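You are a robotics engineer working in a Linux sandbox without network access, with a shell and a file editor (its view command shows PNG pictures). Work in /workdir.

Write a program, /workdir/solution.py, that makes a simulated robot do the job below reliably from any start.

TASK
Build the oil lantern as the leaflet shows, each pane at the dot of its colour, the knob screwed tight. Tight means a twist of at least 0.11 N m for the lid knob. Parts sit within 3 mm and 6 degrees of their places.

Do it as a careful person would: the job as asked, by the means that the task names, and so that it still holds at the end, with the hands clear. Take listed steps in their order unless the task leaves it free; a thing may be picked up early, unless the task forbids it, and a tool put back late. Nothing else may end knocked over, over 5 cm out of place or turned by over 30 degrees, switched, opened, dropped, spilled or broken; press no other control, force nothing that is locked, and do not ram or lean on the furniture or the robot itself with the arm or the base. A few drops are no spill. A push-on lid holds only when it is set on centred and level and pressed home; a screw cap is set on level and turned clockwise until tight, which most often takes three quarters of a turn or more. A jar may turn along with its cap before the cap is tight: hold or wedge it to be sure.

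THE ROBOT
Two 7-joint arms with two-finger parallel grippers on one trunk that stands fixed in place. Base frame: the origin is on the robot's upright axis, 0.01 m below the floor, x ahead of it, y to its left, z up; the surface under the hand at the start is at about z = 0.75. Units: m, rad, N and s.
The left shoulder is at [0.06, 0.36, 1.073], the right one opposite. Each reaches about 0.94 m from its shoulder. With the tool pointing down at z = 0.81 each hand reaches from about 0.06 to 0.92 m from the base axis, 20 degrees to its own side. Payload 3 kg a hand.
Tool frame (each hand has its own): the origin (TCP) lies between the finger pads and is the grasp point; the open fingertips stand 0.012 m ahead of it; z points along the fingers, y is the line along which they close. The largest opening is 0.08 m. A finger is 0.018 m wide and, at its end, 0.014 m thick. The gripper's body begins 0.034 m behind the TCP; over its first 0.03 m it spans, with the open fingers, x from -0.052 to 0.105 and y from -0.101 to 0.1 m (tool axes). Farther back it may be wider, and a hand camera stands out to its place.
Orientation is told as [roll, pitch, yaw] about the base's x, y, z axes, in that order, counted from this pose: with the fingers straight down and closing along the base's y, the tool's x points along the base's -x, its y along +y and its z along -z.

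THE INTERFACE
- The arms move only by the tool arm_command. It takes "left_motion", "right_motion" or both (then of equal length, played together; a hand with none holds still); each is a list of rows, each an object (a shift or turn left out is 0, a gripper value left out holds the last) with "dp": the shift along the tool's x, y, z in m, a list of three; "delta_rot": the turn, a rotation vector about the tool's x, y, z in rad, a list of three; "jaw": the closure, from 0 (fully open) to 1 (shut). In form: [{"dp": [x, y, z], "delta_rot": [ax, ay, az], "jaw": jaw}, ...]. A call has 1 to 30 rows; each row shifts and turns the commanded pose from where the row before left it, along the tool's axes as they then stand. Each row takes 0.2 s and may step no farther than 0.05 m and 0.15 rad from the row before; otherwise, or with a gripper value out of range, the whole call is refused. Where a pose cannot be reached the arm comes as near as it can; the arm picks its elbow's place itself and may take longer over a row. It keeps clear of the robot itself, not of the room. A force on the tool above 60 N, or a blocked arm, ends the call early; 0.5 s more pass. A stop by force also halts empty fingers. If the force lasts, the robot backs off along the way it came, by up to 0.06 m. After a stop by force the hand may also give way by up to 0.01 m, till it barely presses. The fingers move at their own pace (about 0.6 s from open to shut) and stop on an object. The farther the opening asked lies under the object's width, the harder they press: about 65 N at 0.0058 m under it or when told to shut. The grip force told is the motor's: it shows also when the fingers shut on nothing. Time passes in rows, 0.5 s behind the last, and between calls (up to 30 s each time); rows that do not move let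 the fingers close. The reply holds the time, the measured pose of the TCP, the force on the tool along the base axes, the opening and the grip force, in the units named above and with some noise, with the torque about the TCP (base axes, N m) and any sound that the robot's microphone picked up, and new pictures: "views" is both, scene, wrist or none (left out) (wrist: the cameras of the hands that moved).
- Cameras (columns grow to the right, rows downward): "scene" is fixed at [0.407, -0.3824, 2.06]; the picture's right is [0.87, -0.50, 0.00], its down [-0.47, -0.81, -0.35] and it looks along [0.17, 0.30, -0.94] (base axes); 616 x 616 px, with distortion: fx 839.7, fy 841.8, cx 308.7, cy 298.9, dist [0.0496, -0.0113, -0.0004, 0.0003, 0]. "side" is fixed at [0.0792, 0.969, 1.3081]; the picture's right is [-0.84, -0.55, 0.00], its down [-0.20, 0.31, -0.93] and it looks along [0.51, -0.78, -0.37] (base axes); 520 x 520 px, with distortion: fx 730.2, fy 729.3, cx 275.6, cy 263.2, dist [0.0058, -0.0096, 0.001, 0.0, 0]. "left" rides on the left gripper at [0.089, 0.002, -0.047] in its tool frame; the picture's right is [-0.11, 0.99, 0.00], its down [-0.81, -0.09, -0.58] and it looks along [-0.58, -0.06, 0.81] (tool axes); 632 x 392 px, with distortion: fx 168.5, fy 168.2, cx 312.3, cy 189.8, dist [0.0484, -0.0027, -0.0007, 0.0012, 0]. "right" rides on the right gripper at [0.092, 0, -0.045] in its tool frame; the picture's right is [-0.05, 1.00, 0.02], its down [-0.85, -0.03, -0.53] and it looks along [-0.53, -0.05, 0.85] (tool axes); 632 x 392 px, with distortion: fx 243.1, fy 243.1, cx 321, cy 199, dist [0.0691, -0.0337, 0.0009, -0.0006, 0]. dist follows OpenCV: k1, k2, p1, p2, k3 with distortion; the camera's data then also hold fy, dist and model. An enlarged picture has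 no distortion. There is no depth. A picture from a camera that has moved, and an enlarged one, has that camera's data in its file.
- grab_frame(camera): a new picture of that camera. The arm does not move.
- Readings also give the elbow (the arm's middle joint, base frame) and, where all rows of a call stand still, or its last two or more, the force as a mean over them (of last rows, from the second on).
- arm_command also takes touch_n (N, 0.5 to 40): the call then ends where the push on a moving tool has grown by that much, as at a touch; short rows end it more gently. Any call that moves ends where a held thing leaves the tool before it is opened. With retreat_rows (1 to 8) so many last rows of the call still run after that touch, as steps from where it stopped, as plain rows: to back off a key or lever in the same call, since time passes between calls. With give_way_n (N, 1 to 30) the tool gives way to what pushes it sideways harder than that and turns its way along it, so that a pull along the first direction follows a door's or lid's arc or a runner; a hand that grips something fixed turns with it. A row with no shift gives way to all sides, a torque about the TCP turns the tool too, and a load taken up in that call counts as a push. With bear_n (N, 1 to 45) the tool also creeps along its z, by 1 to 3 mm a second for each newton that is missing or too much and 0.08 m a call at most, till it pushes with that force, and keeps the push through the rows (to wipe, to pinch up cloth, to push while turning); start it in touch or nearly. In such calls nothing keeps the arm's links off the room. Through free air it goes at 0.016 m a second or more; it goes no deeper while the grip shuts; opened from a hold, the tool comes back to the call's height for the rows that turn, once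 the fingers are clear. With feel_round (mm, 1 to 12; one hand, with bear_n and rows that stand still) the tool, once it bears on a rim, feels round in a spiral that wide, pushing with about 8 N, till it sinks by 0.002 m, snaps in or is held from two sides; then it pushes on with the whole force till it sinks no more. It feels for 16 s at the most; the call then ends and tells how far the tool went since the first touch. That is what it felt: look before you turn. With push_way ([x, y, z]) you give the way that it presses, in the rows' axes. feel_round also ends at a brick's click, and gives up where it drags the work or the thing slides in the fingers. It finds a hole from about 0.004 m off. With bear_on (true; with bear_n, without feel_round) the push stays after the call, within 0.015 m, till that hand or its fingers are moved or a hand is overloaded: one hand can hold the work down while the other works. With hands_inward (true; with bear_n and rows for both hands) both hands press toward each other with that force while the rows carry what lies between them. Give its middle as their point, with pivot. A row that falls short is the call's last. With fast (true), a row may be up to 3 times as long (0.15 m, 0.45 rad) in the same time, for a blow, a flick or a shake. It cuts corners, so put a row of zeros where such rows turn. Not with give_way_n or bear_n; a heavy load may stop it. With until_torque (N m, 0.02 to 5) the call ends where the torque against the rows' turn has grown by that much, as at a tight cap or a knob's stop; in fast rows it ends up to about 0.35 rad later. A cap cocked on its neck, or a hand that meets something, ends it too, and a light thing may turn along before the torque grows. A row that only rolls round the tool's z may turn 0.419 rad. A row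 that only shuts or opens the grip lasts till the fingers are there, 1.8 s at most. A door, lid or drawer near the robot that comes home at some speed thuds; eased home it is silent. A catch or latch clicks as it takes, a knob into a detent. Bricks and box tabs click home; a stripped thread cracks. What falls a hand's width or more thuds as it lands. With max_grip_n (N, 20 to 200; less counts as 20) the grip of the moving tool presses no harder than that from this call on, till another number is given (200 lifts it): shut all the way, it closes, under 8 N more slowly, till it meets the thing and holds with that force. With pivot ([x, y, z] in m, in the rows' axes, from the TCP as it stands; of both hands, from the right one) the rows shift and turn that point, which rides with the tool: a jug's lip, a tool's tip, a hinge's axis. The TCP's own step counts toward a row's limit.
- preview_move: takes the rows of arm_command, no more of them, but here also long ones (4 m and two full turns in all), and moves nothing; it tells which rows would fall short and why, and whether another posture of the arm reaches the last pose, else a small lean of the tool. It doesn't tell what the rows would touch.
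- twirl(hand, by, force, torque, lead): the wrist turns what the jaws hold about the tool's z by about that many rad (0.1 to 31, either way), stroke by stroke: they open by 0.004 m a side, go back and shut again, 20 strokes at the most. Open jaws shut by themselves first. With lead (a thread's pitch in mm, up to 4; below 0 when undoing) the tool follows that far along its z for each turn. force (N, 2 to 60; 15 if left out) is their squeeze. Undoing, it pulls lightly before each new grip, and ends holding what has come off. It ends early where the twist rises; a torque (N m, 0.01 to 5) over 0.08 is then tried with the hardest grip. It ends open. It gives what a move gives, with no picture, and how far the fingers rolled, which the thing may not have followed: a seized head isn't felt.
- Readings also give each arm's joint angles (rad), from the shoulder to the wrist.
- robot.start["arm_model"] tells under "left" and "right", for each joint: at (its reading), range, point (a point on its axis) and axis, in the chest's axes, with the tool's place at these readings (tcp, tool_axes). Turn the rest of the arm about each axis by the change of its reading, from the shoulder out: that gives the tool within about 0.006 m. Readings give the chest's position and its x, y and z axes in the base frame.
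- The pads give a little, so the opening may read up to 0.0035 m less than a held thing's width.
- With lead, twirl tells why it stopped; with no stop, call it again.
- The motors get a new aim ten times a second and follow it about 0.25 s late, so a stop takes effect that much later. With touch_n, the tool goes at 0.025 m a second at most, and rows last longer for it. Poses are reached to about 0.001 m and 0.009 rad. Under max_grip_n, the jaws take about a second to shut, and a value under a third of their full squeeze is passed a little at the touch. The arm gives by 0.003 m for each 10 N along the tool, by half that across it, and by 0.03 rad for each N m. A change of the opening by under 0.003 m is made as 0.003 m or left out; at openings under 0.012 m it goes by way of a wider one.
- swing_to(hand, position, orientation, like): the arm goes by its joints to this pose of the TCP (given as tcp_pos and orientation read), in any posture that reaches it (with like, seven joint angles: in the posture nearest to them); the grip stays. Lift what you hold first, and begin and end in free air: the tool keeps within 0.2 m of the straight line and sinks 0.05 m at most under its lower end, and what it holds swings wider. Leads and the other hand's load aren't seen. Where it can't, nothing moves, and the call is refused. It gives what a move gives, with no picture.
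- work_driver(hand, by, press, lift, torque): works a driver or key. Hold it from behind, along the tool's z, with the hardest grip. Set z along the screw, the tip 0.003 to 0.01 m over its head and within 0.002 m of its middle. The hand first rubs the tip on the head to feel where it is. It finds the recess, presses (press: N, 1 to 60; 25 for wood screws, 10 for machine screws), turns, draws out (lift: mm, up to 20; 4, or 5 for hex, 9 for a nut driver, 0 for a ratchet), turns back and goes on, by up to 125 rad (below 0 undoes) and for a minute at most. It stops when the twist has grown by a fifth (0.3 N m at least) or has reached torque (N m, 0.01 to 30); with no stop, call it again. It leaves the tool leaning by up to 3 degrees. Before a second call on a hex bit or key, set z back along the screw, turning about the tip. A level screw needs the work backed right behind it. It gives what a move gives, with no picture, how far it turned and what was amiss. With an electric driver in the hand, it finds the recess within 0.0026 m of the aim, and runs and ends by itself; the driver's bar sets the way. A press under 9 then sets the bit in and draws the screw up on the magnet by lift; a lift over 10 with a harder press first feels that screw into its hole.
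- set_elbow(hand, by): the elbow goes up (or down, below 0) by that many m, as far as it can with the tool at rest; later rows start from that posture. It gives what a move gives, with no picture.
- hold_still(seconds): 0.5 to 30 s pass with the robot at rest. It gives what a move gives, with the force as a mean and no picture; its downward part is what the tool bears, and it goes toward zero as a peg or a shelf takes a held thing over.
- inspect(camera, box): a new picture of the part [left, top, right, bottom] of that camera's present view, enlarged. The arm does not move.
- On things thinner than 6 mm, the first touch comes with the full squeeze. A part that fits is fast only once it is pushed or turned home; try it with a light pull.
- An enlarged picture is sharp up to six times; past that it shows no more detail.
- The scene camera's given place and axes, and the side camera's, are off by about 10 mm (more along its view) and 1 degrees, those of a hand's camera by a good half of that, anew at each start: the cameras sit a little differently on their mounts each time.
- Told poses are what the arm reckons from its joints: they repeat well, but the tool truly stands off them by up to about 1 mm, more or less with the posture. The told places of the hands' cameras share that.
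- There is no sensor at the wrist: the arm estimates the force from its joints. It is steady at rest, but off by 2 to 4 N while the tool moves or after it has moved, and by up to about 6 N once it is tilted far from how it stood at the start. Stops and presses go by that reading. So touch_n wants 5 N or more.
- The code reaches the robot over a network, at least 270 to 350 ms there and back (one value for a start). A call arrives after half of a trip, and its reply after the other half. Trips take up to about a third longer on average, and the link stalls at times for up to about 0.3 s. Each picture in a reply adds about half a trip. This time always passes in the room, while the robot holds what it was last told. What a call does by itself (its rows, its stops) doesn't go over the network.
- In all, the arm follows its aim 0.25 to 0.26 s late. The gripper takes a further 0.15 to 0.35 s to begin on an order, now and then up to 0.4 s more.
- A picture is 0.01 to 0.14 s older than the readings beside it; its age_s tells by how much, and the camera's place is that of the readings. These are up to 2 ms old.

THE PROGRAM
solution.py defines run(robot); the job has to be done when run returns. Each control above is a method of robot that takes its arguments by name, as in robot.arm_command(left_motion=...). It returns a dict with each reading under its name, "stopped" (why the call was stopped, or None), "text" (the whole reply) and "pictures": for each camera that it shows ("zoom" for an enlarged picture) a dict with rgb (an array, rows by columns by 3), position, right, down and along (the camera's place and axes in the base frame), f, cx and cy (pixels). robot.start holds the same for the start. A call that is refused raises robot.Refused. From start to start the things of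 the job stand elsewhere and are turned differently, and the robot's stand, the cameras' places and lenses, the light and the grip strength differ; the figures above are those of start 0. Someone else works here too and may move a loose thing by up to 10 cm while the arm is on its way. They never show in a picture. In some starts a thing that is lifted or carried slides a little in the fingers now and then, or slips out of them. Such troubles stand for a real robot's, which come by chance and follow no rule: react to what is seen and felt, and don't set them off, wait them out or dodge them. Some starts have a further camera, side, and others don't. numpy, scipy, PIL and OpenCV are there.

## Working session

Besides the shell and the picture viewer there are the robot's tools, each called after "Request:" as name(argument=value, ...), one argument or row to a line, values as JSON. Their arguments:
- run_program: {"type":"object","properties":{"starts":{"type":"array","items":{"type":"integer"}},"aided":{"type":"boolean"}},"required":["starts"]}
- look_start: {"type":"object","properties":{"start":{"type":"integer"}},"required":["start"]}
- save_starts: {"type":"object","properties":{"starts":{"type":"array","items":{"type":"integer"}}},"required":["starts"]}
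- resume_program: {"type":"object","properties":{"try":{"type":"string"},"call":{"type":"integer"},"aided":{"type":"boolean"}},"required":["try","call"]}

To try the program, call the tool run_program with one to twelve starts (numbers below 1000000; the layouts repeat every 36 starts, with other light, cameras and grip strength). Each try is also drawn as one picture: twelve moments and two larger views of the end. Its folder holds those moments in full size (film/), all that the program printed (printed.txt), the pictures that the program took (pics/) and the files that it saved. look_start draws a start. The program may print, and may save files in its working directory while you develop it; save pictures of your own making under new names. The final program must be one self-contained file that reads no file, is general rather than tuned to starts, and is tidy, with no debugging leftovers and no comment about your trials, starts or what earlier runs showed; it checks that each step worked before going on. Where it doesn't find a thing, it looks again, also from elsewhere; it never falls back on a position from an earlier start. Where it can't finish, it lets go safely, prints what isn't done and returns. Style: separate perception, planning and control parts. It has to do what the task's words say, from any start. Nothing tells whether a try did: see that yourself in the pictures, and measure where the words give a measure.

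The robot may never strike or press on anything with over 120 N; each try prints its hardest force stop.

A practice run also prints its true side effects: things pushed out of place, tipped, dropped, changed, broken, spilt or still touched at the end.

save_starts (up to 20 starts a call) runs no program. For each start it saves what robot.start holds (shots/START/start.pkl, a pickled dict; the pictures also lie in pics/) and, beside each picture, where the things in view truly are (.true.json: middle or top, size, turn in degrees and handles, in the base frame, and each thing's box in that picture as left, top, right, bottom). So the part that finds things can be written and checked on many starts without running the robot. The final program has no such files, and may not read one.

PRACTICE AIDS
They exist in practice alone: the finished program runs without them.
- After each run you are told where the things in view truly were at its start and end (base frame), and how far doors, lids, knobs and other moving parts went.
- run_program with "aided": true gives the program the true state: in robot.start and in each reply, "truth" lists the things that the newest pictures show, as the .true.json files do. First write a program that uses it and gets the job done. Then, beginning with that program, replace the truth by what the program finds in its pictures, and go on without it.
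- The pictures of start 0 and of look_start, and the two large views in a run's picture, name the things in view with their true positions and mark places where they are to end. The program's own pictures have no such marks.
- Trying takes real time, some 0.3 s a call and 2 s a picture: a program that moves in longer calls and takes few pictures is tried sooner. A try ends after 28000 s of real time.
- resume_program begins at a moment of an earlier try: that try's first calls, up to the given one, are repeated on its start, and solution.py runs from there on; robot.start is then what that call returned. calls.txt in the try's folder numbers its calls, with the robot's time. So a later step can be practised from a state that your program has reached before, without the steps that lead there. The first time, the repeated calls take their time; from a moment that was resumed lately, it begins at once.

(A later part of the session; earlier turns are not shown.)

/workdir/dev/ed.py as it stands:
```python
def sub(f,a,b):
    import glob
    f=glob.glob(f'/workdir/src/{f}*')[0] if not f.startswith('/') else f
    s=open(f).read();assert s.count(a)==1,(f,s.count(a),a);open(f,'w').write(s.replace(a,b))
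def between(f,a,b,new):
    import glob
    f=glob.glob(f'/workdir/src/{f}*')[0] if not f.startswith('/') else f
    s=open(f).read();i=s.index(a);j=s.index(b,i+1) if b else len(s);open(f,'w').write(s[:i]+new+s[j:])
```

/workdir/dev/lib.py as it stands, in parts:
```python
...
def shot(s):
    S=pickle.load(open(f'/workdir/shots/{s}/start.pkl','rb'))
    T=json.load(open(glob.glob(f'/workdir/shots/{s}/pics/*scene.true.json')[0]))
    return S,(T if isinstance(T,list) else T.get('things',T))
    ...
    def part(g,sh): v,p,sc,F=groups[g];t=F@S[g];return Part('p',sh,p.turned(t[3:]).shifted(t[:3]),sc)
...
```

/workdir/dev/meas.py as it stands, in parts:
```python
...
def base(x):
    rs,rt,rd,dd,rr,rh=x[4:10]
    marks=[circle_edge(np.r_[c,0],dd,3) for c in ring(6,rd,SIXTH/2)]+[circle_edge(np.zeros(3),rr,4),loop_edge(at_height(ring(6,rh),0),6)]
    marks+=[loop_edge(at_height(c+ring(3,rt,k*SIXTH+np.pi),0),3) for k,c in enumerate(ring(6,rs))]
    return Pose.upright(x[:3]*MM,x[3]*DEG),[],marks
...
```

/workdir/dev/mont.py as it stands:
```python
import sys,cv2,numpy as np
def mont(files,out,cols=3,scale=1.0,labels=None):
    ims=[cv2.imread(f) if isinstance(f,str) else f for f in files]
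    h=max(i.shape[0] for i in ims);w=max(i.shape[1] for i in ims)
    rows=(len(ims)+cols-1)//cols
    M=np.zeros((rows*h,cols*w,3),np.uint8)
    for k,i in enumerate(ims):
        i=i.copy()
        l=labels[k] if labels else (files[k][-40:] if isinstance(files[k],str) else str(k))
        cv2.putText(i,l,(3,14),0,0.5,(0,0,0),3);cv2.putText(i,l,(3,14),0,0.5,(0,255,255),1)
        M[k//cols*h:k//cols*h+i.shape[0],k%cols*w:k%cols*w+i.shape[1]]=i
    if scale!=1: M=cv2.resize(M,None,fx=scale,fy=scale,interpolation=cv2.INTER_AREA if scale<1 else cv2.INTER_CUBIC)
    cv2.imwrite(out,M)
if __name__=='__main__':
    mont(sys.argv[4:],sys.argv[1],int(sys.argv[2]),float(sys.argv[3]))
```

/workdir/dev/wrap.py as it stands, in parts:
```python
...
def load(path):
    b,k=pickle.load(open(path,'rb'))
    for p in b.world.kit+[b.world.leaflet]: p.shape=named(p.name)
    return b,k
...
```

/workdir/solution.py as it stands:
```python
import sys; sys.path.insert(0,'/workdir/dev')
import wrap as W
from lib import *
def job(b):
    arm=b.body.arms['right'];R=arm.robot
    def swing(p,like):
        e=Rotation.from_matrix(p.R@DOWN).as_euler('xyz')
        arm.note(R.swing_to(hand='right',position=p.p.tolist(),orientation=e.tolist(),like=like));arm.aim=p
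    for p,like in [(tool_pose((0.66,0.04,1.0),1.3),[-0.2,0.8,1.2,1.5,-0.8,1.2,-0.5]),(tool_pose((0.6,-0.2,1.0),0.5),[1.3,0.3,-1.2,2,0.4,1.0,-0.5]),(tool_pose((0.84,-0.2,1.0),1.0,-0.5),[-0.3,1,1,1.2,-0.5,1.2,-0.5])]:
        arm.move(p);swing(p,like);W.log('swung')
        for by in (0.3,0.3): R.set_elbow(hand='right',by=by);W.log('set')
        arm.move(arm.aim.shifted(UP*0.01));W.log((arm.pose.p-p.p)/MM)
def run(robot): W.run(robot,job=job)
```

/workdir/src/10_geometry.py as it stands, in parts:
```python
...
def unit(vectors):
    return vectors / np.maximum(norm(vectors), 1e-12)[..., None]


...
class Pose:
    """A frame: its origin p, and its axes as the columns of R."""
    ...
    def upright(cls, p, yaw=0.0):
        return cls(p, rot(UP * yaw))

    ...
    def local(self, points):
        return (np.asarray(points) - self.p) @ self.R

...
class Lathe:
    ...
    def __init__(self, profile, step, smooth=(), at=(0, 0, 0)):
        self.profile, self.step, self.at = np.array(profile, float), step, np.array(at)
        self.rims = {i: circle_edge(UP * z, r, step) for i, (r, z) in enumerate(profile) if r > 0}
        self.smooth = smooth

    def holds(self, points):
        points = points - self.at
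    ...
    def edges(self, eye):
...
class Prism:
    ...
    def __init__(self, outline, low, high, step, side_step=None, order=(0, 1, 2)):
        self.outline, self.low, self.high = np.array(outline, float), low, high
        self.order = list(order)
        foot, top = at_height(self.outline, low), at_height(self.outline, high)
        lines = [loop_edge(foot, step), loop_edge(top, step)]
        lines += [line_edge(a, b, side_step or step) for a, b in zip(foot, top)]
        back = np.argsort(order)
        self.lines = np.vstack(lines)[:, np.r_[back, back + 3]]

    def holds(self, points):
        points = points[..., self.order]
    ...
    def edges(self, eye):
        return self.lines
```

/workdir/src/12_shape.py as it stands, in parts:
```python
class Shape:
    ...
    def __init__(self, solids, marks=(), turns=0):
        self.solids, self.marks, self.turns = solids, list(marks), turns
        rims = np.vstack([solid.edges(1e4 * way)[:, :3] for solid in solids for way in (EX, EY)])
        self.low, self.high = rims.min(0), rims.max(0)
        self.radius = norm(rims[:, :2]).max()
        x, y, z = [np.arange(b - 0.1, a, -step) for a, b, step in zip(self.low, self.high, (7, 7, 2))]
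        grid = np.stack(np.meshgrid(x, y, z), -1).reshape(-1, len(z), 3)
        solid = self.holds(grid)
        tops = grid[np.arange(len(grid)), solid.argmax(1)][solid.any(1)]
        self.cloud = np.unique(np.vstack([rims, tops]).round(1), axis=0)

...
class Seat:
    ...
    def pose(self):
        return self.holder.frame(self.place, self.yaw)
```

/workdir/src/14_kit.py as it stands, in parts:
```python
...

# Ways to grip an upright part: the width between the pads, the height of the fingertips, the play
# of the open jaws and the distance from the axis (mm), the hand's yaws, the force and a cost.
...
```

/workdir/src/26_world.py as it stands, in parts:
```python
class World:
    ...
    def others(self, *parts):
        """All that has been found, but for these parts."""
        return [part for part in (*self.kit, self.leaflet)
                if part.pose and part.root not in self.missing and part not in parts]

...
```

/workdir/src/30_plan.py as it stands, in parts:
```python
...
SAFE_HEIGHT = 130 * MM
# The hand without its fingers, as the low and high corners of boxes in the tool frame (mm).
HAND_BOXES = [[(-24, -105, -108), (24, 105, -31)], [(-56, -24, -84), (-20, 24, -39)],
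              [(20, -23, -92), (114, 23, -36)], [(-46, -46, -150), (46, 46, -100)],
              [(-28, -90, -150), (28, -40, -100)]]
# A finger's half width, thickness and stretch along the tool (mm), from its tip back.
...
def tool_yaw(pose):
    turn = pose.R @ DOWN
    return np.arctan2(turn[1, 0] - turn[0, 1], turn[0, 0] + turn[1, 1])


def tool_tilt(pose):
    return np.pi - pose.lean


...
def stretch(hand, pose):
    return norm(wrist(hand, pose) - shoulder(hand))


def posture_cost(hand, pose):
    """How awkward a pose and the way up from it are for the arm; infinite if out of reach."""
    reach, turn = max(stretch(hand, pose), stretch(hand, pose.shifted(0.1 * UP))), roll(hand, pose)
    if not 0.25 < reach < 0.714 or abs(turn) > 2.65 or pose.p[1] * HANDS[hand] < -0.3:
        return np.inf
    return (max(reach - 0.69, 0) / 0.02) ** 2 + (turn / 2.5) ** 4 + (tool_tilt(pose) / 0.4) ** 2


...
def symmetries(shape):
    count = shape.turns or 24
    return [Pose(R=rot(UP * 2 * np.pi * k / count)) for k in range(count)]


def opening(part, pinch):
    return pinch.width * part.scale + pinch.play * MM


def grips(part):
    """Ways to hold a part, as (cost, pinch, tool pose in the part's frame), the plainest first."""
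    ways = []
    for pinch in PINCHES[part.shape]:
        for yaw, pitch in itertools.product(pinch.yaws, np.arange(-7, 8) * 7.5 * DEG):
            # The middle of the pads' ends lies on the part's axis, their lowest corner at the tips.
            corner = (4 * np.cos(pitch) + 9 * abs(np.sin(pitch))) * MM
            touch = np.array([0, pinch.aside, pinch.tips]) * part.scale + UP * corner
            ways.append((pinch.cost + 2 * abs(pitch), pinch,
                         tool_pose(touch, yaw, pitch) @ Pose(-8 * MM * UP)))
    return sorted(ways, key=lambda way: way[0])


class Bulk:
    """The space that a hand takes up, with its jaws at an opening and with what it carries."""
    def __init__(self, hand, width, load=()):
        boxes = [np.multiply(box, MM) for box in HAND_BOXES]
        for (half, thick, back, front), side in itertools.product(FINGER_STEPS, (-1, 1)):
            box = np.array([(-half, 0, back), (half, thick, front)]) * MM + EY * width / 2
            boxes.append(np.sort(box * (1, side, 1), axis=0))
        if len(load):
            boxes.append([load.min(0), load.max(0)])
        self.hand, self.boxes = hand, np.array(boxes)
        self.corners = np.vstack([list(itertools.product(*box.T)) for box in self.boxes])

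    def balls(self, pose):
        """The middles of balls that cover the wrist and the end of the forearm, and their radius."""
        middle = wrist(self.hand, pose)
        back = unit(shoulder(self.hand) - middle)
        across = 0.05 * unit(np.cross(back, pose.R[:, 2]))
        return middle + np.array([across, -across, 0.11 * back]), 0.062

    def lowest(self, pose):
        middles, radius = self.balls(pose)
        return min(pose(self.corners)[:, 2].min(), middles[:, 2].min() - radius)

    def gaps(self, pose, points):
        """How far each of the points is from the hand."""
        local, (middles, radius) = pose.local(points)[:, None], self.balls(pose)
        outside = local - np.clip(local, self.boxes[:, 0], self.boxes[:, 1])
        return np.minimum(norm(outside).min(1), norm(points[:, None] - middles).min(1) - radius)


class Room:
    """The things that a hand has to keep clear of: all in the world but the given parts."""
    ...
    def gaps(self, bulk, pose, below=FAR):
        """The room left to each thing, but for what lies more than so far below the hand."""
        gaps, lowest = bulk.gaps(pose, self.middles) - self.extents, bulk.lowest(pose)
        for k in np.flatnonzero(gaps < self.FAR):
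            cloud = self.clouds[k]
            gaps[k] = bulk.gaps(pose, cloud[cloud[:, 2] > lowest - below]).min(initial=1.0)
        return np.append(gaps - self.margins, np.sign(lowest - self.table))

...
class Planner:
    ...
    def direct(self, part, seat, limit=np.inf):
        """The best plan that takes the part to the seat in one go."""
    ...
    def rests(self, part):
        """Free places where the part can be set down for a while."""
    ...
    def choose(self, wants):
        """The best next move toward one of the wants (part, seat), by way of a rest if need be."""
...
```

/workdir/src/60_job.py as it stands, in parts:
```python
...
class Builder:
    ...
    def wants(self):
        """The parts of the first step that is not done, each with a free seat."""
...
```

```bash
cd /workdir && cat dev/wrap.py dev/res.sh dev/lib.py dev/ed.py
```

```text
"""dev wrapper: logs + overlays + snapshots"""
import sys,os,pickle,time,traceback,glob
sys.path.insert(0,'/workdir/dev')
import lib as L
from lib import np,cv2,MM,DEG
class Log:
    n=0;t=0;truth=[];k=0;robot=None;views=[]
def log(*a): print(f'{Log.n:3d} {Log.t:5.0f}',*a,file=Log.f,flush=True)
class Proxy:
    def __getattr__(s,name):
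        if name.startswith('__'): raise AttributeError(name)
        f=getattr(Log.robot,name)
        if name in('start','Refused'): return f
        def g(**k):
            r=f(**k);Log.n+=1;Log.t=r.get('time_s',Log.t)
            if r.get('truth') and r.get('pictures'): Log.truth=r['truth']
            if name not in('inspect','grab_frame'):
                h=k.get('hand') or ('left' if 'left_motion' in k else 'right')
                print(Log.n,h,r.get(h+'_tcp_pos'),r.get(h+'_orientation'),r.get(h+'_joint angles'),r.get(h+'_elbow'),file=open('joints.txt','a'))
                extra=[l.replace("the force on the tool changed by as much as was asked; the commanded pose now lies on the row's line, as far along as the tool got",'touch') for l in r['text'].split('\n') if not l.startswith(('left_','right_','time_s','chest','left joints','right joints','stops so far'))]
                if extra: log('   !',h,r.get(h+'_tcp_pos'),r.get(h+'_ft_force'),r.get(h+'_width'),*extra)
            return r
        return g
def hook(owner,name,after,before=None):
    f=getattr(owner,name)
    def g(*a,**k):
        if before: before(*a,**k)
        t=time.process_time()
        try: r=f(*a,**k)
        except L.Trouble as e:
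            if not hasattr(e,'told'): e.told=1;log('TROUBLE',name,e)
            raise
        Log.dt=time.process_time()-t
        if after: after(r,*a,**k)
        return r
    setattr(owner,name,g)
def terr(part):
    key=part.name if 'pane' in part.name or 'rack' in part.name else {'lid':'pierced','candle':'votive'}.get(part.name,part.name)
    C=[np.array(t['centre']) for t in Log.truth if key in t['name']]
    if not C: return ''
    c=min(C,key=lambda c:L.norm(c-part.middle));return 'true'+str(((part.point((0,0,(part.shape.low[2]+part.shape.high[2])/2))-c)/MM).round(1))
def shown(kind,r,view,part,others,**extra):
    Log.k+=1;p=part.at(r[1])
    log(f'  #{Log.k} {kind} {part.name} {r[0]:.2f} d{((p.pose.p-part.pose.p)/MM).round(1)} r{(L.rotvec(p.pose.R@part.pose.R.T)/DEG).round(1)}',terr(p),f'{Log.dt:.1f}s')
    im=L.overlay(view,[p],others);cv2.putText(im,f'{part.name} {r[0]:.2f}',(5,im.shape[0]-8),0,0.6,(0,255,255),2);cv2.imwrite(f'ov/{Log.k}.jpg',im)
    kept,view.kept=view.kept,{}
    pickle.dump((kind,view,(part.name,part.pose,part.scale,bool(part.seat),len(part.shape.solids)),[(o.name,o.pose,o.scale) for o in others],r,extra,terr(p)),open(f'ov/{Log.k}.pkl','wb'));view.kept=kept
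def install():
    hook(L,'recognise',lambda r,v,p,o,*a:shown('see',r,v,p,o,args=a))
    hook(L,'recognise_held',lambda r,v,p,t,o:shown('held',r,v,p,o,tool=t))
    hook(L.Scout,'sight_base',lambda r,s,c,g,d:shown('gauge '+c.name,(r[1],r[2].pose),r[0],g,()))
    hook(L.Scout,'find_base',lambda r,s:log('BASE',s.world.base.pose.p,round(s.world.base.scale*1e3,4),[round(t['size'][0]/.1418,3) for t in Log.robot.start.get('truth',[]) if 'crown' in t['name']],s.world.dots,[(c.fix.p/MM,L.rotvec(c.fix.R)/DEG) for c in [a.camera for a in s.body.arms.values()]]))
    hook(L.Scout,'name_panes',lambda r,s:log('PANES',[(p.name,terr(p)) for p in s.world.panes]))
    hook(L.Planner,'choose',lambda p,s,w:log(f'PLAN {p.part.name} {p.hand} cost {p.cost:.1f} w{p.pinch.width} tilt {L.tool_tilt(p.part.pose@p.grip)/DEG:.0f} roll {L.roll(p.hand,p.part.pose@p.grip):.1f} at {p.part.pose.p} -> {p.seat.holder.name} {Log.dt:.1f}s'))
    hook(L.Arm,'settle',lambda r,a,p,w:log('   settle',((a.pose.p-p.p)/MM).round(1),(L.rotvec(a.pose.R@p.R.T)/DEG).round(1)))
    hook(L.Arm,'touch',lambda r,a,p,*x:log('   touched' if r else '   reached',((a.pose.p-p.p)/MM).round(1),(L.rotvec(a.pose.R@p.R.T)/DEG).round(1)))
    hook(L.Arm,'shut',lambda r,a,p,*x,**k:log('   shut',p.name,(a.width/p.scale).round(1)))
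    hook(L,'misplacement',lambda r,p,s:log('PLACED',p.name,((p.pose.p-s.pose.p)/MM).round(1),round(r[1]/DEG,1)))
    hook(L.Arm,'wring',lambda r,a,ang,**k:log('   wring',round(ang,1),k,a.pose.p,a.force,r) if abs(ang)>.1 else print(r,end=' ',file=Log.f))
    def snap(b,*a): pickle.dump((b,Log.k),open(f'snap/{Log.n}.pkl','wb'));log('---')
    hook(L.Builder,'advance',None,snap)
    if hasattr(L.Builder,'tighten'): hook(L.Builder,'tighten',None,snap)
def named(name):
    return getattr(L,(name if 'rack' in name else name.split()[-1]).upper().replace(' ','_'))
def load(path):
    b,k=pickle.load(open(path,'rb'))
    for p in b.world.kit+[b.world.leaflet]: p.shape=named(p.name)
    return b,k
def run(robot,resume=None,job=None):
    Log.robot=robot;Log.f=open('log.txt','w');os.makedirs('ov',exist_ok=True);os.makedirs('snap',exist_ok=True);install();t=time.time()
    try:
        if resume:
            b,Log.k=load(f'/workdir/runs/{resume[0]}/snap/{resume[1]}.pkl');Log.n=resume[1]
            (job or L.Builder.assemble)(b)
        elif job: job(L.Builder(Proxy()))
        else: L.run(Proxy())
        log('END')
    except Exception: log(traceback.format_exc())
    log('real',round(time.time()-t),'cpu',round(time.process_time()));print(' '*3000)
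# res.sh [run call]
if [ -n "$1" ]; then A=",resume=('$1',$2)"; fi
cat > /workdir/solution.py <<F
import sys; sys.path.insert(0,'/workdir/dev')
import wrap
def run(robot): wrap.run(robot$A)
F
import sys,pickle,glob,time,json; sys.path.insert(0,'/workdir/dev')
for f in sorted(glob.glob('/workdir/src/*.py')): exec(compile(open(f).read(),f,'exec'))
from mont import mont
np.set_printoptions(precision=3,suppress=True,linewidth=170)
def overlay(v,parts,others=(),crop=None,col=(0,255,0),r=6):
    im=v.rgb[...,::-1].copy();U=[]
    for p in parts:
        U.append(v.project(seen_edges(v,p,others)[0]))
    U=np.vstack(U) if U else np.zeros((0,2))
    if crop and len(U):
        c=(U.min(0)+U.max(0))/2;h=np.ptp(U,axis=0).max()*0.65;k=crop/2/h
        A=np.array([[k,0,crop/2-k*c[0]],[0,k,crop/2-k*c[1]]]);im=cv2.warpAffine(im,A,(crop,crop),flags=cv2.INTER_CUBIC);U=U@A[:,:2].T+A[:,2]
    for u in U: cv2.circle(im,tuple(int(a) for a in np.round(u*8)),r,col,-1,cv2.LINE_AA,3)
    return im
def shot(s):
    S=pickle.load(open(f'/workdir/shots/{s}/start.pkl','rb'))
    T=json.load(open(glob.glob(f'/workdir/shots/{s}/pics/*scene.true.json')[0]))
    return S,(T if isinstance(T,list) else T.get('things',T))
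SHOTS=list(range(20))+[36,40,72]
def load4(path):
    C={h:Pose(*c) for h,c in pickle.load(open('/workdir/dev/cal4.pkl','rb')).items()};V={}
    for n,k,r,t in pickle.load(open(path,'rb')):
        if n in('inspect','grab_frame'):
            p=list(r['pictures'].values())[0];v=View(p,camera_pose(p)@C.get(k['camera'],Pose()));v.truth=r.get('truth');v.camera=k['camera'];V.setdefault(t,[]).append(v)
    return V
def genfit(views,model,x0,sig,Ls=(4,3,2,1.5,1,0.7,0.5,0.5),others=()):
    """model(x)->Part"""
    x0=np.array(x0,float)+np.random.default_rng(0).random(len(x0))*0.01;x=x0.copy();sig=np.array(sig,float)
    def pts(p,v):
        E=p.shape.edges(p.pose.local(v.pose.p)/p.scale);return p.point(E[:,:3]),E[:,3:]@p.pose.R.T
    for L in Ls:
        J=[];r=[];p=model(x);Q=[model(x+1e-5*e) for e in np.eye(len(x))]
        for v in views:
            P,T=pts(p,v);n,off=edge_offsets(v,P,T,L*MM);ok=np.isfinite(off)&v.shows(P,5)
            for o in (p,*others,*v.fingers): ok&=~o.hides(P,v.pose.p)
            J.append(np.array([((pts(q,v)[0]-P)*n).sum(1)/1e-5 for q in Q]).T[ok]/MM);r.append(off[ok]/MM)
        J=np.vstack(J);r=np.concatenate(r);dx=np.zeros(len(x))
        for s in np.geomspace(L/2,max(L/8,0.12),8):
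            w=1/(1+((r-J@dx)/s)**2)**2/0.3**2
            dx=np.linalg.solve(J.T@(J*w[:,None])+np.diag(1/sig**2),J.T@(w*r)-(x-x0)/sig**2)
        x+=dx
    print(x,'n',len(r),'med',np.median(abs(r)).round(3),'support',[round(support(v,model(x),others),2) for v in views]);return model(x)
def tri(vs,px):
    A=0;b=0
    for v,u in zip(vs,px):
        d=v.rays([u])[0];M=np.eye(3)-np.outer(d,d);A=A+M;b=b+M@v.pose.p
    return np.linalg.solve(A,b)/MM
def named(name): return globals()[(name if 'rack' in name else name.split()[-1]).upper().replace(' ','_')]
def rec(run,k):
    kind,view,(name,pose,scale,seat,ns),others,r,extra,te=pickle.load(open(glob.glob(f'/workdir/runs/{run}')[0]+f'/ov/{k}.pkl','rb'))
    return namedtuple('R','kind view part others result extra te')(kind,view,Part(name,named(name),pose,scale,seat or None),[Part(n,named(n),p,s) for n,p,s in others],r,extra,te)
def bundle(groups,shape,x0,sig,Ls=(2,1.5,1,0.7,0.5,0.5,0.4)):
    """groups: (views, pose, scale, freedom) ; shape(x)->Shape"""
    x0=np.array(x0,float)+np.random.default_rng(0).random(len(x0))*0.01;x=x0.copy();n=len(x);G=len(groups);S=np.zeros((G,6));sig=np.r_[sig,np.ones(6*G)]
    def part(g,sh): v,p,sc,F=groups[g];t=F@S[g];return Part('p',sh,p.turned(t[3:]).shifted(t[:3]),sc)
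    def pts(p,v):
        E=p.shape.edges(p.pose.local(v.pose.p)/p.scale);return p.point(E[:,:3]),E[:,3:]@p.pose.R.T
    for L in Ls:
        J=[];r=[];sh=shape(x);Q=[shape(x+1e-5*e) for e in np.eye(n)]
        for g in range(G):
            p=part(g,sh)
            for v in groups[g][0]:
                P,T=pts(p,v);a,off=edge_offsets(v,P,T,L*MM);ok=np.isfinite(off)&v.shows(P,5)
                for o in (p,*v.fingers,*getattr(v,'others',())): ok&=~o.hides(P,v.pose.p)
                j=np.zeros((len(P),n+6*G));j[:,:n]=np.array([((pts(part(g,q),v)[0]-P)*a).sum(1)/1e-5 for q in Q]).T
                j[:,n+6*g:n+6*g+6]=np.c_[a,np.cross(P-p.pose.p,a)]@groups[g][3];J.append(j[ok]/MM);r.append(off[ok]/MM)
        J=np.vstack(J);r=np.concatenate(r);dx=np.zeros(n+6*G)
        for s in np.geomspace(L/2,max(L/6,0.15),8):
            w=1/(1+((r-J@dx)/s)**2)**2/0.4**2
            dx=np.linalg.solve(J.T@(J*w[:,None])+np.diag(1/sig**2),J.T@(w*r)-np.r_[x-x0,S.ravel()]/sig**2)
        x+=dx[:n];S+=dx[n:].reshape(G,6)
    P=[part(g,shape(x)) for g in range(G)]
    print(x.round(2),'med',np.median(abs(r)).round(3),'support',[float(round(support(v,p,getattr(v,'others',())),2)) for g,p in zip(groups,P) for v in g[0]],[((g[3]@s)[:3]/MM).round(1).tolist() for g,s in zip(groups,S)])
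    return [overlay(v,[p],getattr(v,'others',()),crop=420) for g,p in zip(groups,P) for v in g[0]]
def sub(f,a,b):
    import glob
    f=glob.glob(f'/workdir/src/{f}*')[0] if not f.startswith('/') else f
    s=open(f).read();assert s.count(a)==1,(f,s.count(a),a);open(f,'w').write(s.replace(a,b))
def between(f,a,b,new):
    import glob
    f=glob.glob(f'/workdir/src/{f}*')[0] if not f.startswith('/') else f
    s=open(f).read();i=s.index(a);j=s.index(b,i+1) if b else len(s);open(f,'w').write(s[:i]+new+s[j:])
```

```bash
cd /workdir && cat dev/t8.py dev/plansim.py dev/why.py dev/dg.py dev/lg.sh; ls dev shots runs
```

```text
from lib import *
def oddities(view,table):
    cell=2.5*MM
    y,x=np.meshgrid(np.arange(0.8,-0.7,-cell),np.arange(1.05,0.25,-cell));grid=np.dstack([x,y,0*x+table])
    plan=view.sample(view.rgb,grid)
    near,far=(np.log(cv2.medianBlur(plan,k)+20.0) for k in (5,41))
    d=near-far;light=d.mean(2)
    odd=((norm(d-light[...,None])>0.08)|(light>0.2)|(light<-0.6))&view.shows(grid)
    odd=cv2.morphologyEx(odd.astype(np.uint8),cv2.MORPH_OPEN,np.ones((3,3)))>0
    return plan,odd
ims=[]
for s in (2,3,5,8,10,11):
    f=f'/workdir/runs/022_start{s}/pics/004_scene';p=json.load(open(f+'.json'));p['rgb']=cv2.imread(f+'.png')[...,::-1].copy()
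    im,odd=oddities(View(p,camera_pose(p)),0.74);im=im[...,::-1].copy()
    cv2.drawContours(im,cv2.findContours(odd.astype(np.uint8),cv2.RETR_LIST,1)[0],-1,(255,0,255),1);ims.append(im)
cv2.imwrite('/workdir/view/a.png',np.vstack([np.hstack(ims[k:k+2]) for k in range(0,6,2)]))
from lib import *
import wrap
for d in sorted(glob.glob(f'/workdir/runs/{sys.argv[1]}*')):
    f=min(glob.glob(d+'/snap/*'),key=lambda f:int(f.split('/')[-1][:-4]));b,_=wrap.load(f);o=[];t=time.time()
    def bring(wants):
        p=b.planner.choose(wants);o.append(f'EARLY {p.part.name} {p.cost:.0f}/{tool_tilt(p.part.pose@p.grip)/DEG:.0f}');p.part.pose=p.seat.pose
    b.bring=bring
    try:
      b.make_room()
      while b.wants() and len(o)<30:
        p=b.planner.choose(b.wants());tl=tool_tilt(p.part.pose@p.grip)/DEG
        o.append(f"{p.part.name[:4]}:{p.hand[0].upper()}{p.cost:.0f}"+(f'/{tl:.0f}' if tl>3 else '')+('e' if p.pinch.cost else '')+('>rest' if p.seat.holder.root is not b.world.base else ''))
        p.part.pose=p.seat.pose;p.part.seat=p.seat if p.seat.holder.shape else None
    except Trouble as e: o.append(str(e))
    print(d[14:],*o,round(time.time()-t))
from lib import *
import wrap as W
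def why(b,part):
    room=Room(b.world,part);names=[p.name for p in b.world.others(part)]+['table'];o=[]
    for (c,pinch,grip),hand in itertools.product(grips(part),HANDS):
        bulk=Bulk(hand,opening(part,pinch))
        for t in symmetries(part.shape):
            p=part.pose@t@grip
            if posture_cost(hand,p)<np.inf:
                g=room.gaps(bulk,p,0);o.append((round(g.min()/MM,1),names[g.argmin()],hand,pinch.width,pinch.tips,round(tool_tilt(p)/DEG),round(stretch(hand,p),3)))
    print(part.name,part.pose.p,'base',b.world.base.pose.p,len(o),*[' '.join(map(str,x)) for x in sorted(o)[::-1][:4]],sep='\n  ')
if __name__=='__main__':
    last=lambda r:W.load(max(glob.glob(f'/workdir/runs/{r}/snap/*'),key=lambda f:int(f.split('/')[-1][:-4])))[0]
    b=last('022_start6');why(b,b.world.dish)
    b=last('022_start8');why(b,b.wants()[0][0])
    b=last('018_start0')
    try:
        while b.wants():
            p=b.planner.choose(b.wants());p.part.pose=p.seat.pose;p.part.seat=p.seat if p.seat.holder.shape else None
    except Trouble:
        for p,s in b.wants(): why(b,p)
        print(b.world.leaflet.pose.p,b.world.leaflet.pose.yaw)
"""digest of run logs"""
import sys,glob,re,collections
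for d in sorted(glob.glob(f'/workdir/runs/{sys.argv[1]}*'),key=lambda d:int(d.split('start')[1])):
    T=open(d+'/log.txt').read().split('\n');o=[];seen=collections.Counter()
    def once(n,t):
        key=re.sub(r'[\d.]+','',t);seen[key]+=1
        if seen[key]<3: o.append(f'<{n} {t}>')
    for l in T:
        l=re.sub(r' stops so far: \d+, the hardest at \d+ N','',l);w=l.split()
        if 'PLACED' in l: o.append(w[3][:3])
        elif 'TROUBLE' in l: once(w[0],' '.join(w[4:]).replace('the ',''))
        elif 'went since' in l: o.append('~')
        elif ' ! ' in l and not l.endswith('touch'):
            t=l[l.rindex(']')+2:].replace('out of reach, approached as far as the arm can','short')[:75]
            if ' ' in t: once(w[0],t)
        elif 'END' in l or ' real ' in l or 'Error' in l or 'SAY' in l: o.append(l[-130:] if 'END' not in l else 'END')
    print(d[14:],' '.join(o)[:1100])
# lg.sh run from to [width]
awk -v a=$2 -v b=$3 '$1>=a && $1<=b' /workdir/runs/$1/log.txt | grep -v -e '---' | sed -E 's/ +/ /g; s/\[ /[/g; s/ [0-9.]+s$//; s/stopped in row//; s/the (left|right) tool went since the first touch/went/' | cut -d' ' -f1-40 | cut -c1-${4:-120}
dev:
__pycache__
cal0.py
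cal4.pkl
dg.py
ed.py
exp3.py
exp4.py
held.py
lg.sh
lib.py
meas.py
meas2.py
mont.py
ov.sh
plansim.py
pr.sh
res.sh
sheet.py
sv.py
t1.py
t2.py
t3.py
t4.py
t5.py
t6.py
t7.py
t8.py
why.py
wrap.py
xl.py

runs:
002_start4
004_start4
005_start4
006_start4
007_start4
008_start4
009_start4
010_start4
011_start4
012_start4
013_start4
014_start4
015_start4
016_start0
016_start14
016_start6
017_start4
018_start0
018_start1
018_start2
018_start3
018_start4
018_start5
019_start4
020_start4
021_start4
022_start1
022_start10
022_start11
022_start2
022_start3
022_start5
022_start6
022_start7
022_start8
022_start9
023_start5
024_start5
025_start5
026_start5
027_start5

shots:
0
1
10
11
12
13
14
15
16
17
18
19
2
3
36
4
40
5
6
7
72
8
9
```

```bash
cd /workdir && ls runs/022_start1/film | head -20; python3 dev/mont.py view/a.png 3 1 shots/0/pics/*scene.png shots/6/pics/*scene.png shots/8/pics/*scene.png
```

```text
00_0s.png
01_58s.png
02_102s.png
03_164s.png
04_234s.png
05_368s.png
06_505s.png
07_740s.png
08_872s.png
09_1074s.png
10_1261s.png
11_1502s.png
```

View /workdir/view/a.png

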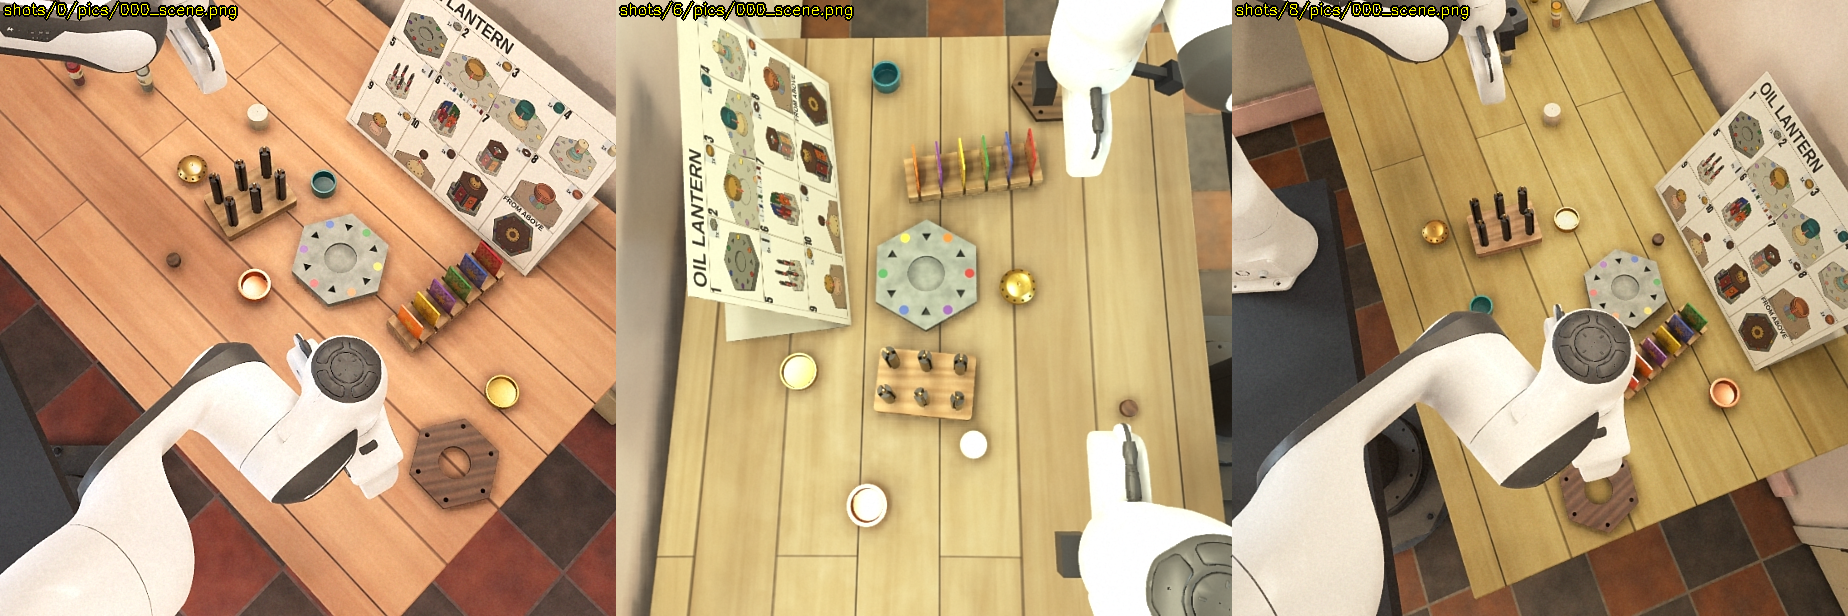

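```bash
cd /workdir && cp -r src dev/src_022 && cat > /tmp/e.py <<'EOF'
import sys; sys.path.insert(0,'/workdir/dev')
from ed import *
sub('10','''        self.smooth = smooth
''','''        self.smooth = smooth
        self.points = np.vstack(list(self.rims.values()))[:, :3] + at
''')
sub('10','''        self.lines = np.vstack(lines)[:, np.r_[back, back + 3]]
''','''        self.lines = np.vstack(lines)[:, np.r_[back, back + 3]]
        self.points = np.vstack([self.lines[:, :3], foot[:, back], top[:, back]])
''')
sub('12','''        rims = np.vstack([solid.edges(1e4 * way)[:, :3] for solid in solids for way in (EX, EY)])
''','''        rims = np.vstack([solid.points for solid in solids])
''')
between('14','# Ways to grip an upright',None,'''# Ways to grip a part: the width between the pads, the height of the fingertips, the play of the open
# jaws and the shift from the axis (mm); the hand's yaws and pitches; the force and a cost.
Pinch = namedtuple("Pinch", "width tips play aside yaws pitches force cost",
                   defaults=(14, (0, 0), (0,), np.arange(-7, 8) * 7.5 * DEG, 40, 0))
EITHER_WAY = (0, np.pi)
PINCHES = {
    DISH: [Pinch(52.1, 5.6), Pinch(51.2, 2, aside=(15, 0), yaws=EITHER_WAY, cost=6)],
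    CUP: [Pinch(43.9, 13.2), Pinch(43.2, 9, aside=(13, 0), yaws=EITHER_WAY, cost=6)],
    CANDLE: [Pinch(35.7, 22)],
    POST: [Pinch(18.4, tips, play=10, yaws=EITHER_WAY, force=60, cost=cost)
           for tips, cost in ((55, 0), (65, 1))],
    PANE: [Pinch(2.8, 55), Pinch(2.8, 65, cost=1), Pinch(49.3, 62, yaws=(np.pi / 2,), cost=2)],
    CROWN: [Pinch(37.6, 1.5, play=13, aside=(0, 43), yaws=EITHER_WAY, force=60)],
    BOWL: [Pinch(54.1, 11.7), Pinch(53.3, 9, aside=(15, 0), yaws=EITHER_WAY, cost=6)],
    LID: [Pinch(52.1, 7.2), Pinch(51.2, 4, aside=(15, 0), yaws=EITHER_WAY, cost=6)],
    KNOB: [Pinch(22.8, 3, force=60)],
}
''')
sub('30','''(114, 23, -36)], [(-46, -46, -150), (46, 46, -100)],
              [(-28, -90, -150), (28, -40, -100)]]''','''(114, 23, -36)], [(-46, -46, -150), (46, 46, -100)],
              [(-28, 40, -150), (28, 90, -100)]]''')
sub('30','# The hand without its fingers,','# The left hand without its fingers,')
sub('30','boxes = [np.multiply(box, MM) for box in HAND_BOXES]','boxes = [np.sort(np.multiply(box, (1, HANDS[hand], 1)), axis=0) * MM for box in HAND_BOXES]')
sub('30','reach < 0.714','reach < 0.7165')
sub('30','itertools.product(pinch.yaws, np.arange(-7, 8) * 7.5 * DEG)','itertools.product(pinch.yaws, pinch.pitches)')
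sub('30','np.array([0, pinch.aside, pinch.tips])','np.array([*pinch.aside, pinch.tips])')
sub('30','''        across = 0.05 * unit(np.cross(back, pose.R[:, 2]))
        return middle + np.array([across, -across, 0.11 * back]), 0.062''','''        inward = HANDS[self.hand] * unit(np.cross(back, pose.R[:, 2]))
        return middle + np.array([0 * back, 0.075 * inward, 0.11 * back]), 0.056''')
EOF
python3 /tmp/e.py; cd dev; cat held.py; python3 why.py; python3 plansim.py 022 & python3 plansim.py 018_start[04]; wait
```

```text
import sys,glob,re
for d in sorted(glob.glob(f'/workdir/runs/{sys.argv[1]}*')):
    o=[];n=0
    for l in open(d+'/log.txt'):
        n+=' shut ' in l
        m=re.search(r'#(\d+) held ([a-z ]+) (\d\.\d\d) d\[(.*?)\] r\[(.*?)\](?: true\[(.*?)\])?',l)
        if m:
            f=lambda s:[round(float(x)) for x in (s or '0').split()]
            if max(map(abs,f(m[6])))>2.5 or max(map(abs,f(m[4])+f(m[5])))>1.5 or float(m[3])<0.5: o.append(f'#{m[1]} {m[2][:4]} {m[3]} d{f(m[4])} r{f(m[5])} e{f(m[6])}'.replace(', ',','))
    print(d[14:],n,'grips',*o[:12])
dish
  [0.866 0.011 0.746]
  base
  [ 0.673 -0.137  0.746]
  130
  -7.5 leaflet left 51.2 2 22 0.716
  -7.5 leaflet left 51.2 2 22 0.716
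  -9.0 post left 51.2 2 30 0.701
  -12.0 leaflet left 52.1 5.6 30 0.716
green pane
  [0.779 0.005 0.738]
  base
  [0.686 0.105 0.734]
  46
  9.6 post left 2.8 65 0 0.716
  3.4 yellow pane right 49.3 62 30 0.634
  3.4 yellow pane right 49.3 62 30 0.634
  3.4 yellow pane left 49.3 62 30 0.663
green pane
  [ 0.85  -0.095  0.755]
  base
  [0.721 0.05  0.75 ]
  12
  31.6 post right 49.3 62 15 0.696
  31.6 post right 49.3 62 15 0.696
  29.3 post right 49.3 62 23 0.676
  29.3 post right 49.3 62 23 0.676
[0.921 0.074 0.75 ] 0.26179938779914946
018_start0 dish:R0 cup:L1 cand:L0 post:L1/7 post:L1 post:L1 post:L1 post:L1 post:L1 oran:R2e yell:R3/7e purp:R4e blue:R14/23e>rest blue:R4/15e red :R19/38e>rest red :R2e no hand can bring the green pane to its place 14
018_start4 dish:L2/7 cup:L1/8 cand:R0 post:R1 post:R1 post:R1 post:L1 post:L1 post:R1/7 purp:R2e red :R2e blue:R2e oran:R2e gree:R2e yell:R2e crow:R0 bowl:L0 lid:L1/7 knob:L0 14
022_start1 dish:L0 cup:R0 cand:L0 post:L1 post:L1 post:R1/7 post:R1 post:L1 post:R1/8 red :R2e purp:R2e gree:R2e yell:R2e blue:R2e oran:R8e>rest oran:R2e crow:R0 bowl:L0 lid:R0 knob:L0 15
022_start10 dish:L0 cup:L0 cand:L0 post:L1/7 post:R1 post:R1/8 post:R1 post:R1/8 post:R1/7 blue:L2e purp:L2e red :L2e yell:L2e gree:L2e oran:L2e crow:L0 bowl:L0 lid:R0 knob:R0 13
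022_start11 dish:R1/7 cup:L0 cand:L0 post:L1/8 post:L1 post:L2/8 post:L1 post:L1 post:L1/8 oran:R2e red :L2e yell:R3e blue:L3/7e gree:R4/15e purp:R5/15e crow:L0 bowl:L0 lid:L2/15 knob:L0 13
022_start2 dish:L0 cup:L1/8 cand:R0 post:L1/8 post:R1 post:R1/7 post:R1 post:R1/8 post:R1/8 gree:R2e purp:R2e yell:L2e oran:L2e red :L2e blue:L2e crow:R0 bowl:R0 lid:L0 knob:L0 11
022_start3 dish:L1 cup:R2/15 cand:L2/15 post:L1 post:R1 post:L1/8 post:L1 post:L1/8 post:L1/7 gree:R2e oran:R2e yell:R2e purp:R2e blue:R2e red :R2e crow:R0 bowl:R1 lid:R0 knob:L0 13
022_start5 dish:R0 cup:L2/8 cand:L0 post:R1/8 post:L1 post:R1/8 post:R1 post:R1/8 post:R1/7 red :L2e gree:L2e blue:L2e yell:L2e purp:L2e oran:L2e crow:R0 bowl:R0 lid:L1/8 knob:L0 13
022_start6 no hand can bring the dish to its place 14Traceback (most recent call last):
  File "/workdir/dev/plansim.py", line 4, in <module>
    f=min(glob.glob(d+'/snap/*'),key=lambda f:int(f.split('/')[-1][:-4]));b,_=wrap.load(f);o=[];t=time.time()
ValueError: min() iterable argument is empty
```

```bash
cd /workdir/dev; cat > t9.py <<'EOF'
from lib import *
import wrap as W
last=lambda r:W.load(max(glob.glob(f'/workdir/runs/{r}/snap/*'),key=lambda f:int(f.split('/')[-1][:-4])))[0]
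b=last('022_start6');w=b.world;part=w.dish
print(w.leaflet.pose.p,w.leaflet.pose.yaw/DEG,w.leaflet.pose.local(part.pose.p),w.post_rack.pose.p)
print([ (t['name'],t['centre'],t['size'],t.get('turn_deg',t.get('turn'))) for t in shot(6)[1] if 'leaf' in t['name'] or 'dish' in t['name']])
room=Room(w,part);names=[p.name for p in w.others(part)]+['table']
P=np.arange(-45,46,2.5)*DEG
for pinch in [Pinch(52.1,5.6,pitches=P),Pinch(51.2,2,aside=(15,0),yaws=EITHER_WAY,pitches=P),Pinch(51.2,4,aside=(18,0),yaws=EITHER_WAY,pitches=P),Pinch(3.2,6,aside=(0,24.5),yaws=EITHER_WAY,pitches=P),Pinch(3.2,6,aside=(5,24.5),yaws=EITHER_WAY,pitches=P),Pinch(3.2,6,aside=(-5,24.5),yaws=EITHER_WAY,pitches=P)]:
    PINCHES[DISH]=[pinch];o=[]
    for (c,pinch,grip),hand in itertools.product(grips(part),HANDS):
        bulk=Bulk(hand,opening(part,pinch))
        for a in np.arange(0,360,5):
            p=part.pose@Pose.upright((0,0,0),a*DEG)@grip
            if posture_cost(hand,p)<np.inf:
                g=room.gaps(bulk,p,0);o.append((round(g.min()/MM,1),names[g.argmin()],hand,round(tool_tilt(p)/DEG),round(tool_yaw(p)/DEG),round(stretch(hand,p),3),round((bulk.lowest(p)-w.table)/MM,1),np.sort(g)[:2]/MM))
    print(pinch[:4],*[' '.join(map(str,x)) for x in sorted(o,key=lambda x:-x[0])[:3]],sep='\n  ')
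EOF
python3 t9.py
```

```text
[ 0.814 -0.267  0.746] 6.000000000000001 [ 0.081  0.271 -0.   ] [0.676 0.032 0.746]
[('drip dish', [0.866, 0.011, 0.754], [0.056, 0.056, 0.016], None)]
(52.1, 5.6, 14, (0, 0))
  -0.0 post left 32 140 0.714 5.9 [-0.014  0.822]
  -4.6 post left 35 140 0.711 5.9 [-4.646 -4.061]
  -8.5 post left 32 145 0.713 5.9 [-8.47  -5.736]
(51.2, 2, 14, (15, 0))
  4.0 post rack left 25 -40 0.714 1.2 [4.027 7.255]
  1.1 leaflet left 25 145 0.712 2.1 [1.061 5.415]
  1.0 post left 27 145 0.707 2.1 [0.99  3.102]
(51.2, 4, 14, (18, 0))
  4.7 leaflet left 25 145 0.708 4.2 [4.741 7.682]
  4.0 post rack left 22 -40 0.715 4.2 [4.027 8.896]
  4.0 post rack left 25 -40 0.71 3.3 [4.027 4.037]
(3.2, 6, 14, (0, 24.5))
  0.0 post left 27 -55 0.716 0.4 [0.    3.328]
  0.0 post rack left 27 -50 0.715 0.4 [0. 0.]
  0.0 post rack left 27 -45 0.715 0.4 [0.    2.568]
(3.2, 6, 14, (5, 24.5))
  0.0 post left 25 -55 0.716 5.5 [0.    5.622]
  0.0 post rack left 25 -50 0.715 5.5 [0.    0.041]
  0.0 post rack left 25 -45 0.715 5.5 [0.    3.601]
(3.2, 6, 14, (-5, 24.5))
  -8.1 post left 32 145 0.714 6.3 [-8.052 -0.422]
  -9.3 leaflet left 30 150 0.714 6.3 [-9.304 -6.74 ]
  -12.0 leaflet left 25 -10 0.715 5.5 [-12.     -8.433]
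```

```bash
cd /workdir/dev; cat > why.py <<'EOF'
from lib import *
import wrap as W
def why(b,part,pose=None):
    room=Room(b.world,part);names=[p.name for p in b.world.others(part)]+['table'];o=[];pose=pose or part.pose
    for (c,pinch,grip),hand in itertools.product(grips(part),HANDS):
        bulk=Bulk(hand,opening(part,pinch))
        for t in symmetries(part.shape):
            p=pose@t@grip
            if posture_cost(hand,p)<np.inf:
                g=room.gaps(bulk,p,0);o.append((round(g.min()/MM,1),names[g.argmin()],hand,pinch.width,pinch.tips,round(tool_tilt(p)/DEG),round(stretch(hand,p),3)))
    print(part.name,pose.p,round(pose.yaw/DEG),'base',b.world.base.pose.p,len(o),*[' '.join(map(str,x)) for x in sorted(o)[::-1][:4]],sep='\n  ')
last=lambda r:W.load(max(glob.glob(f'/workdir/runs/{r}/snap/*'),key=lambda f:int(f.split('/')[-1][:-4])))[0]
if __name__=='__main__':
    b=last(sys.argv[1])
    try:
        while b.wants():
            p=b.planner.choose(b.wants());p.part.pose=p.seat.pose;p.part.seat=p.seat if p.seat.holder.shape else None
    except Trouble:
        for p,s in b.wants():
            why(b,p);why(b,p,s.pose)
            for r in b.planner.rests(p): print(r.pose.p,b.planner.direct(p,r).cost)
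EOF
python3 why.py 018_start0 | tr '\n' ';'; python3 why.py 022_start8 | tr '\n' ';'
```

```text
green pane;  [ 0.85  -0.095  0.755];  -81;  base;  [0.721 0.05  0.75 ];  12;  31.6 post right 49.3 62 15 0.696;  31.6 post right 49.3 62 15 0.696;  29.3 post right 49.3 62 23 0.676;  29.3 post right 49.3 62 23 0.676;green pane;  [0.769 0.064 0.766];  106;  base;  [0.721 0.05  0.75 ];  50;  12.4 post left 2.8 65 0 0.681;  10.8 post left 2.8 65 8 0.699;  10.8 post left 2.8 65 8 0.664;  9.2 post left 2.8 65 15 0.649;[ 0.751 -0.111  0.755] 4.34675523168719;[ 0.784 -0.106  0.755] inf;[ 0.817 -0.1    0.755] 3.79290650655723;[ 0.883 -0.09   0.755] 5.6990864130191214;[ 0.916 -0.084  0.755] 10.032666449319553;
```

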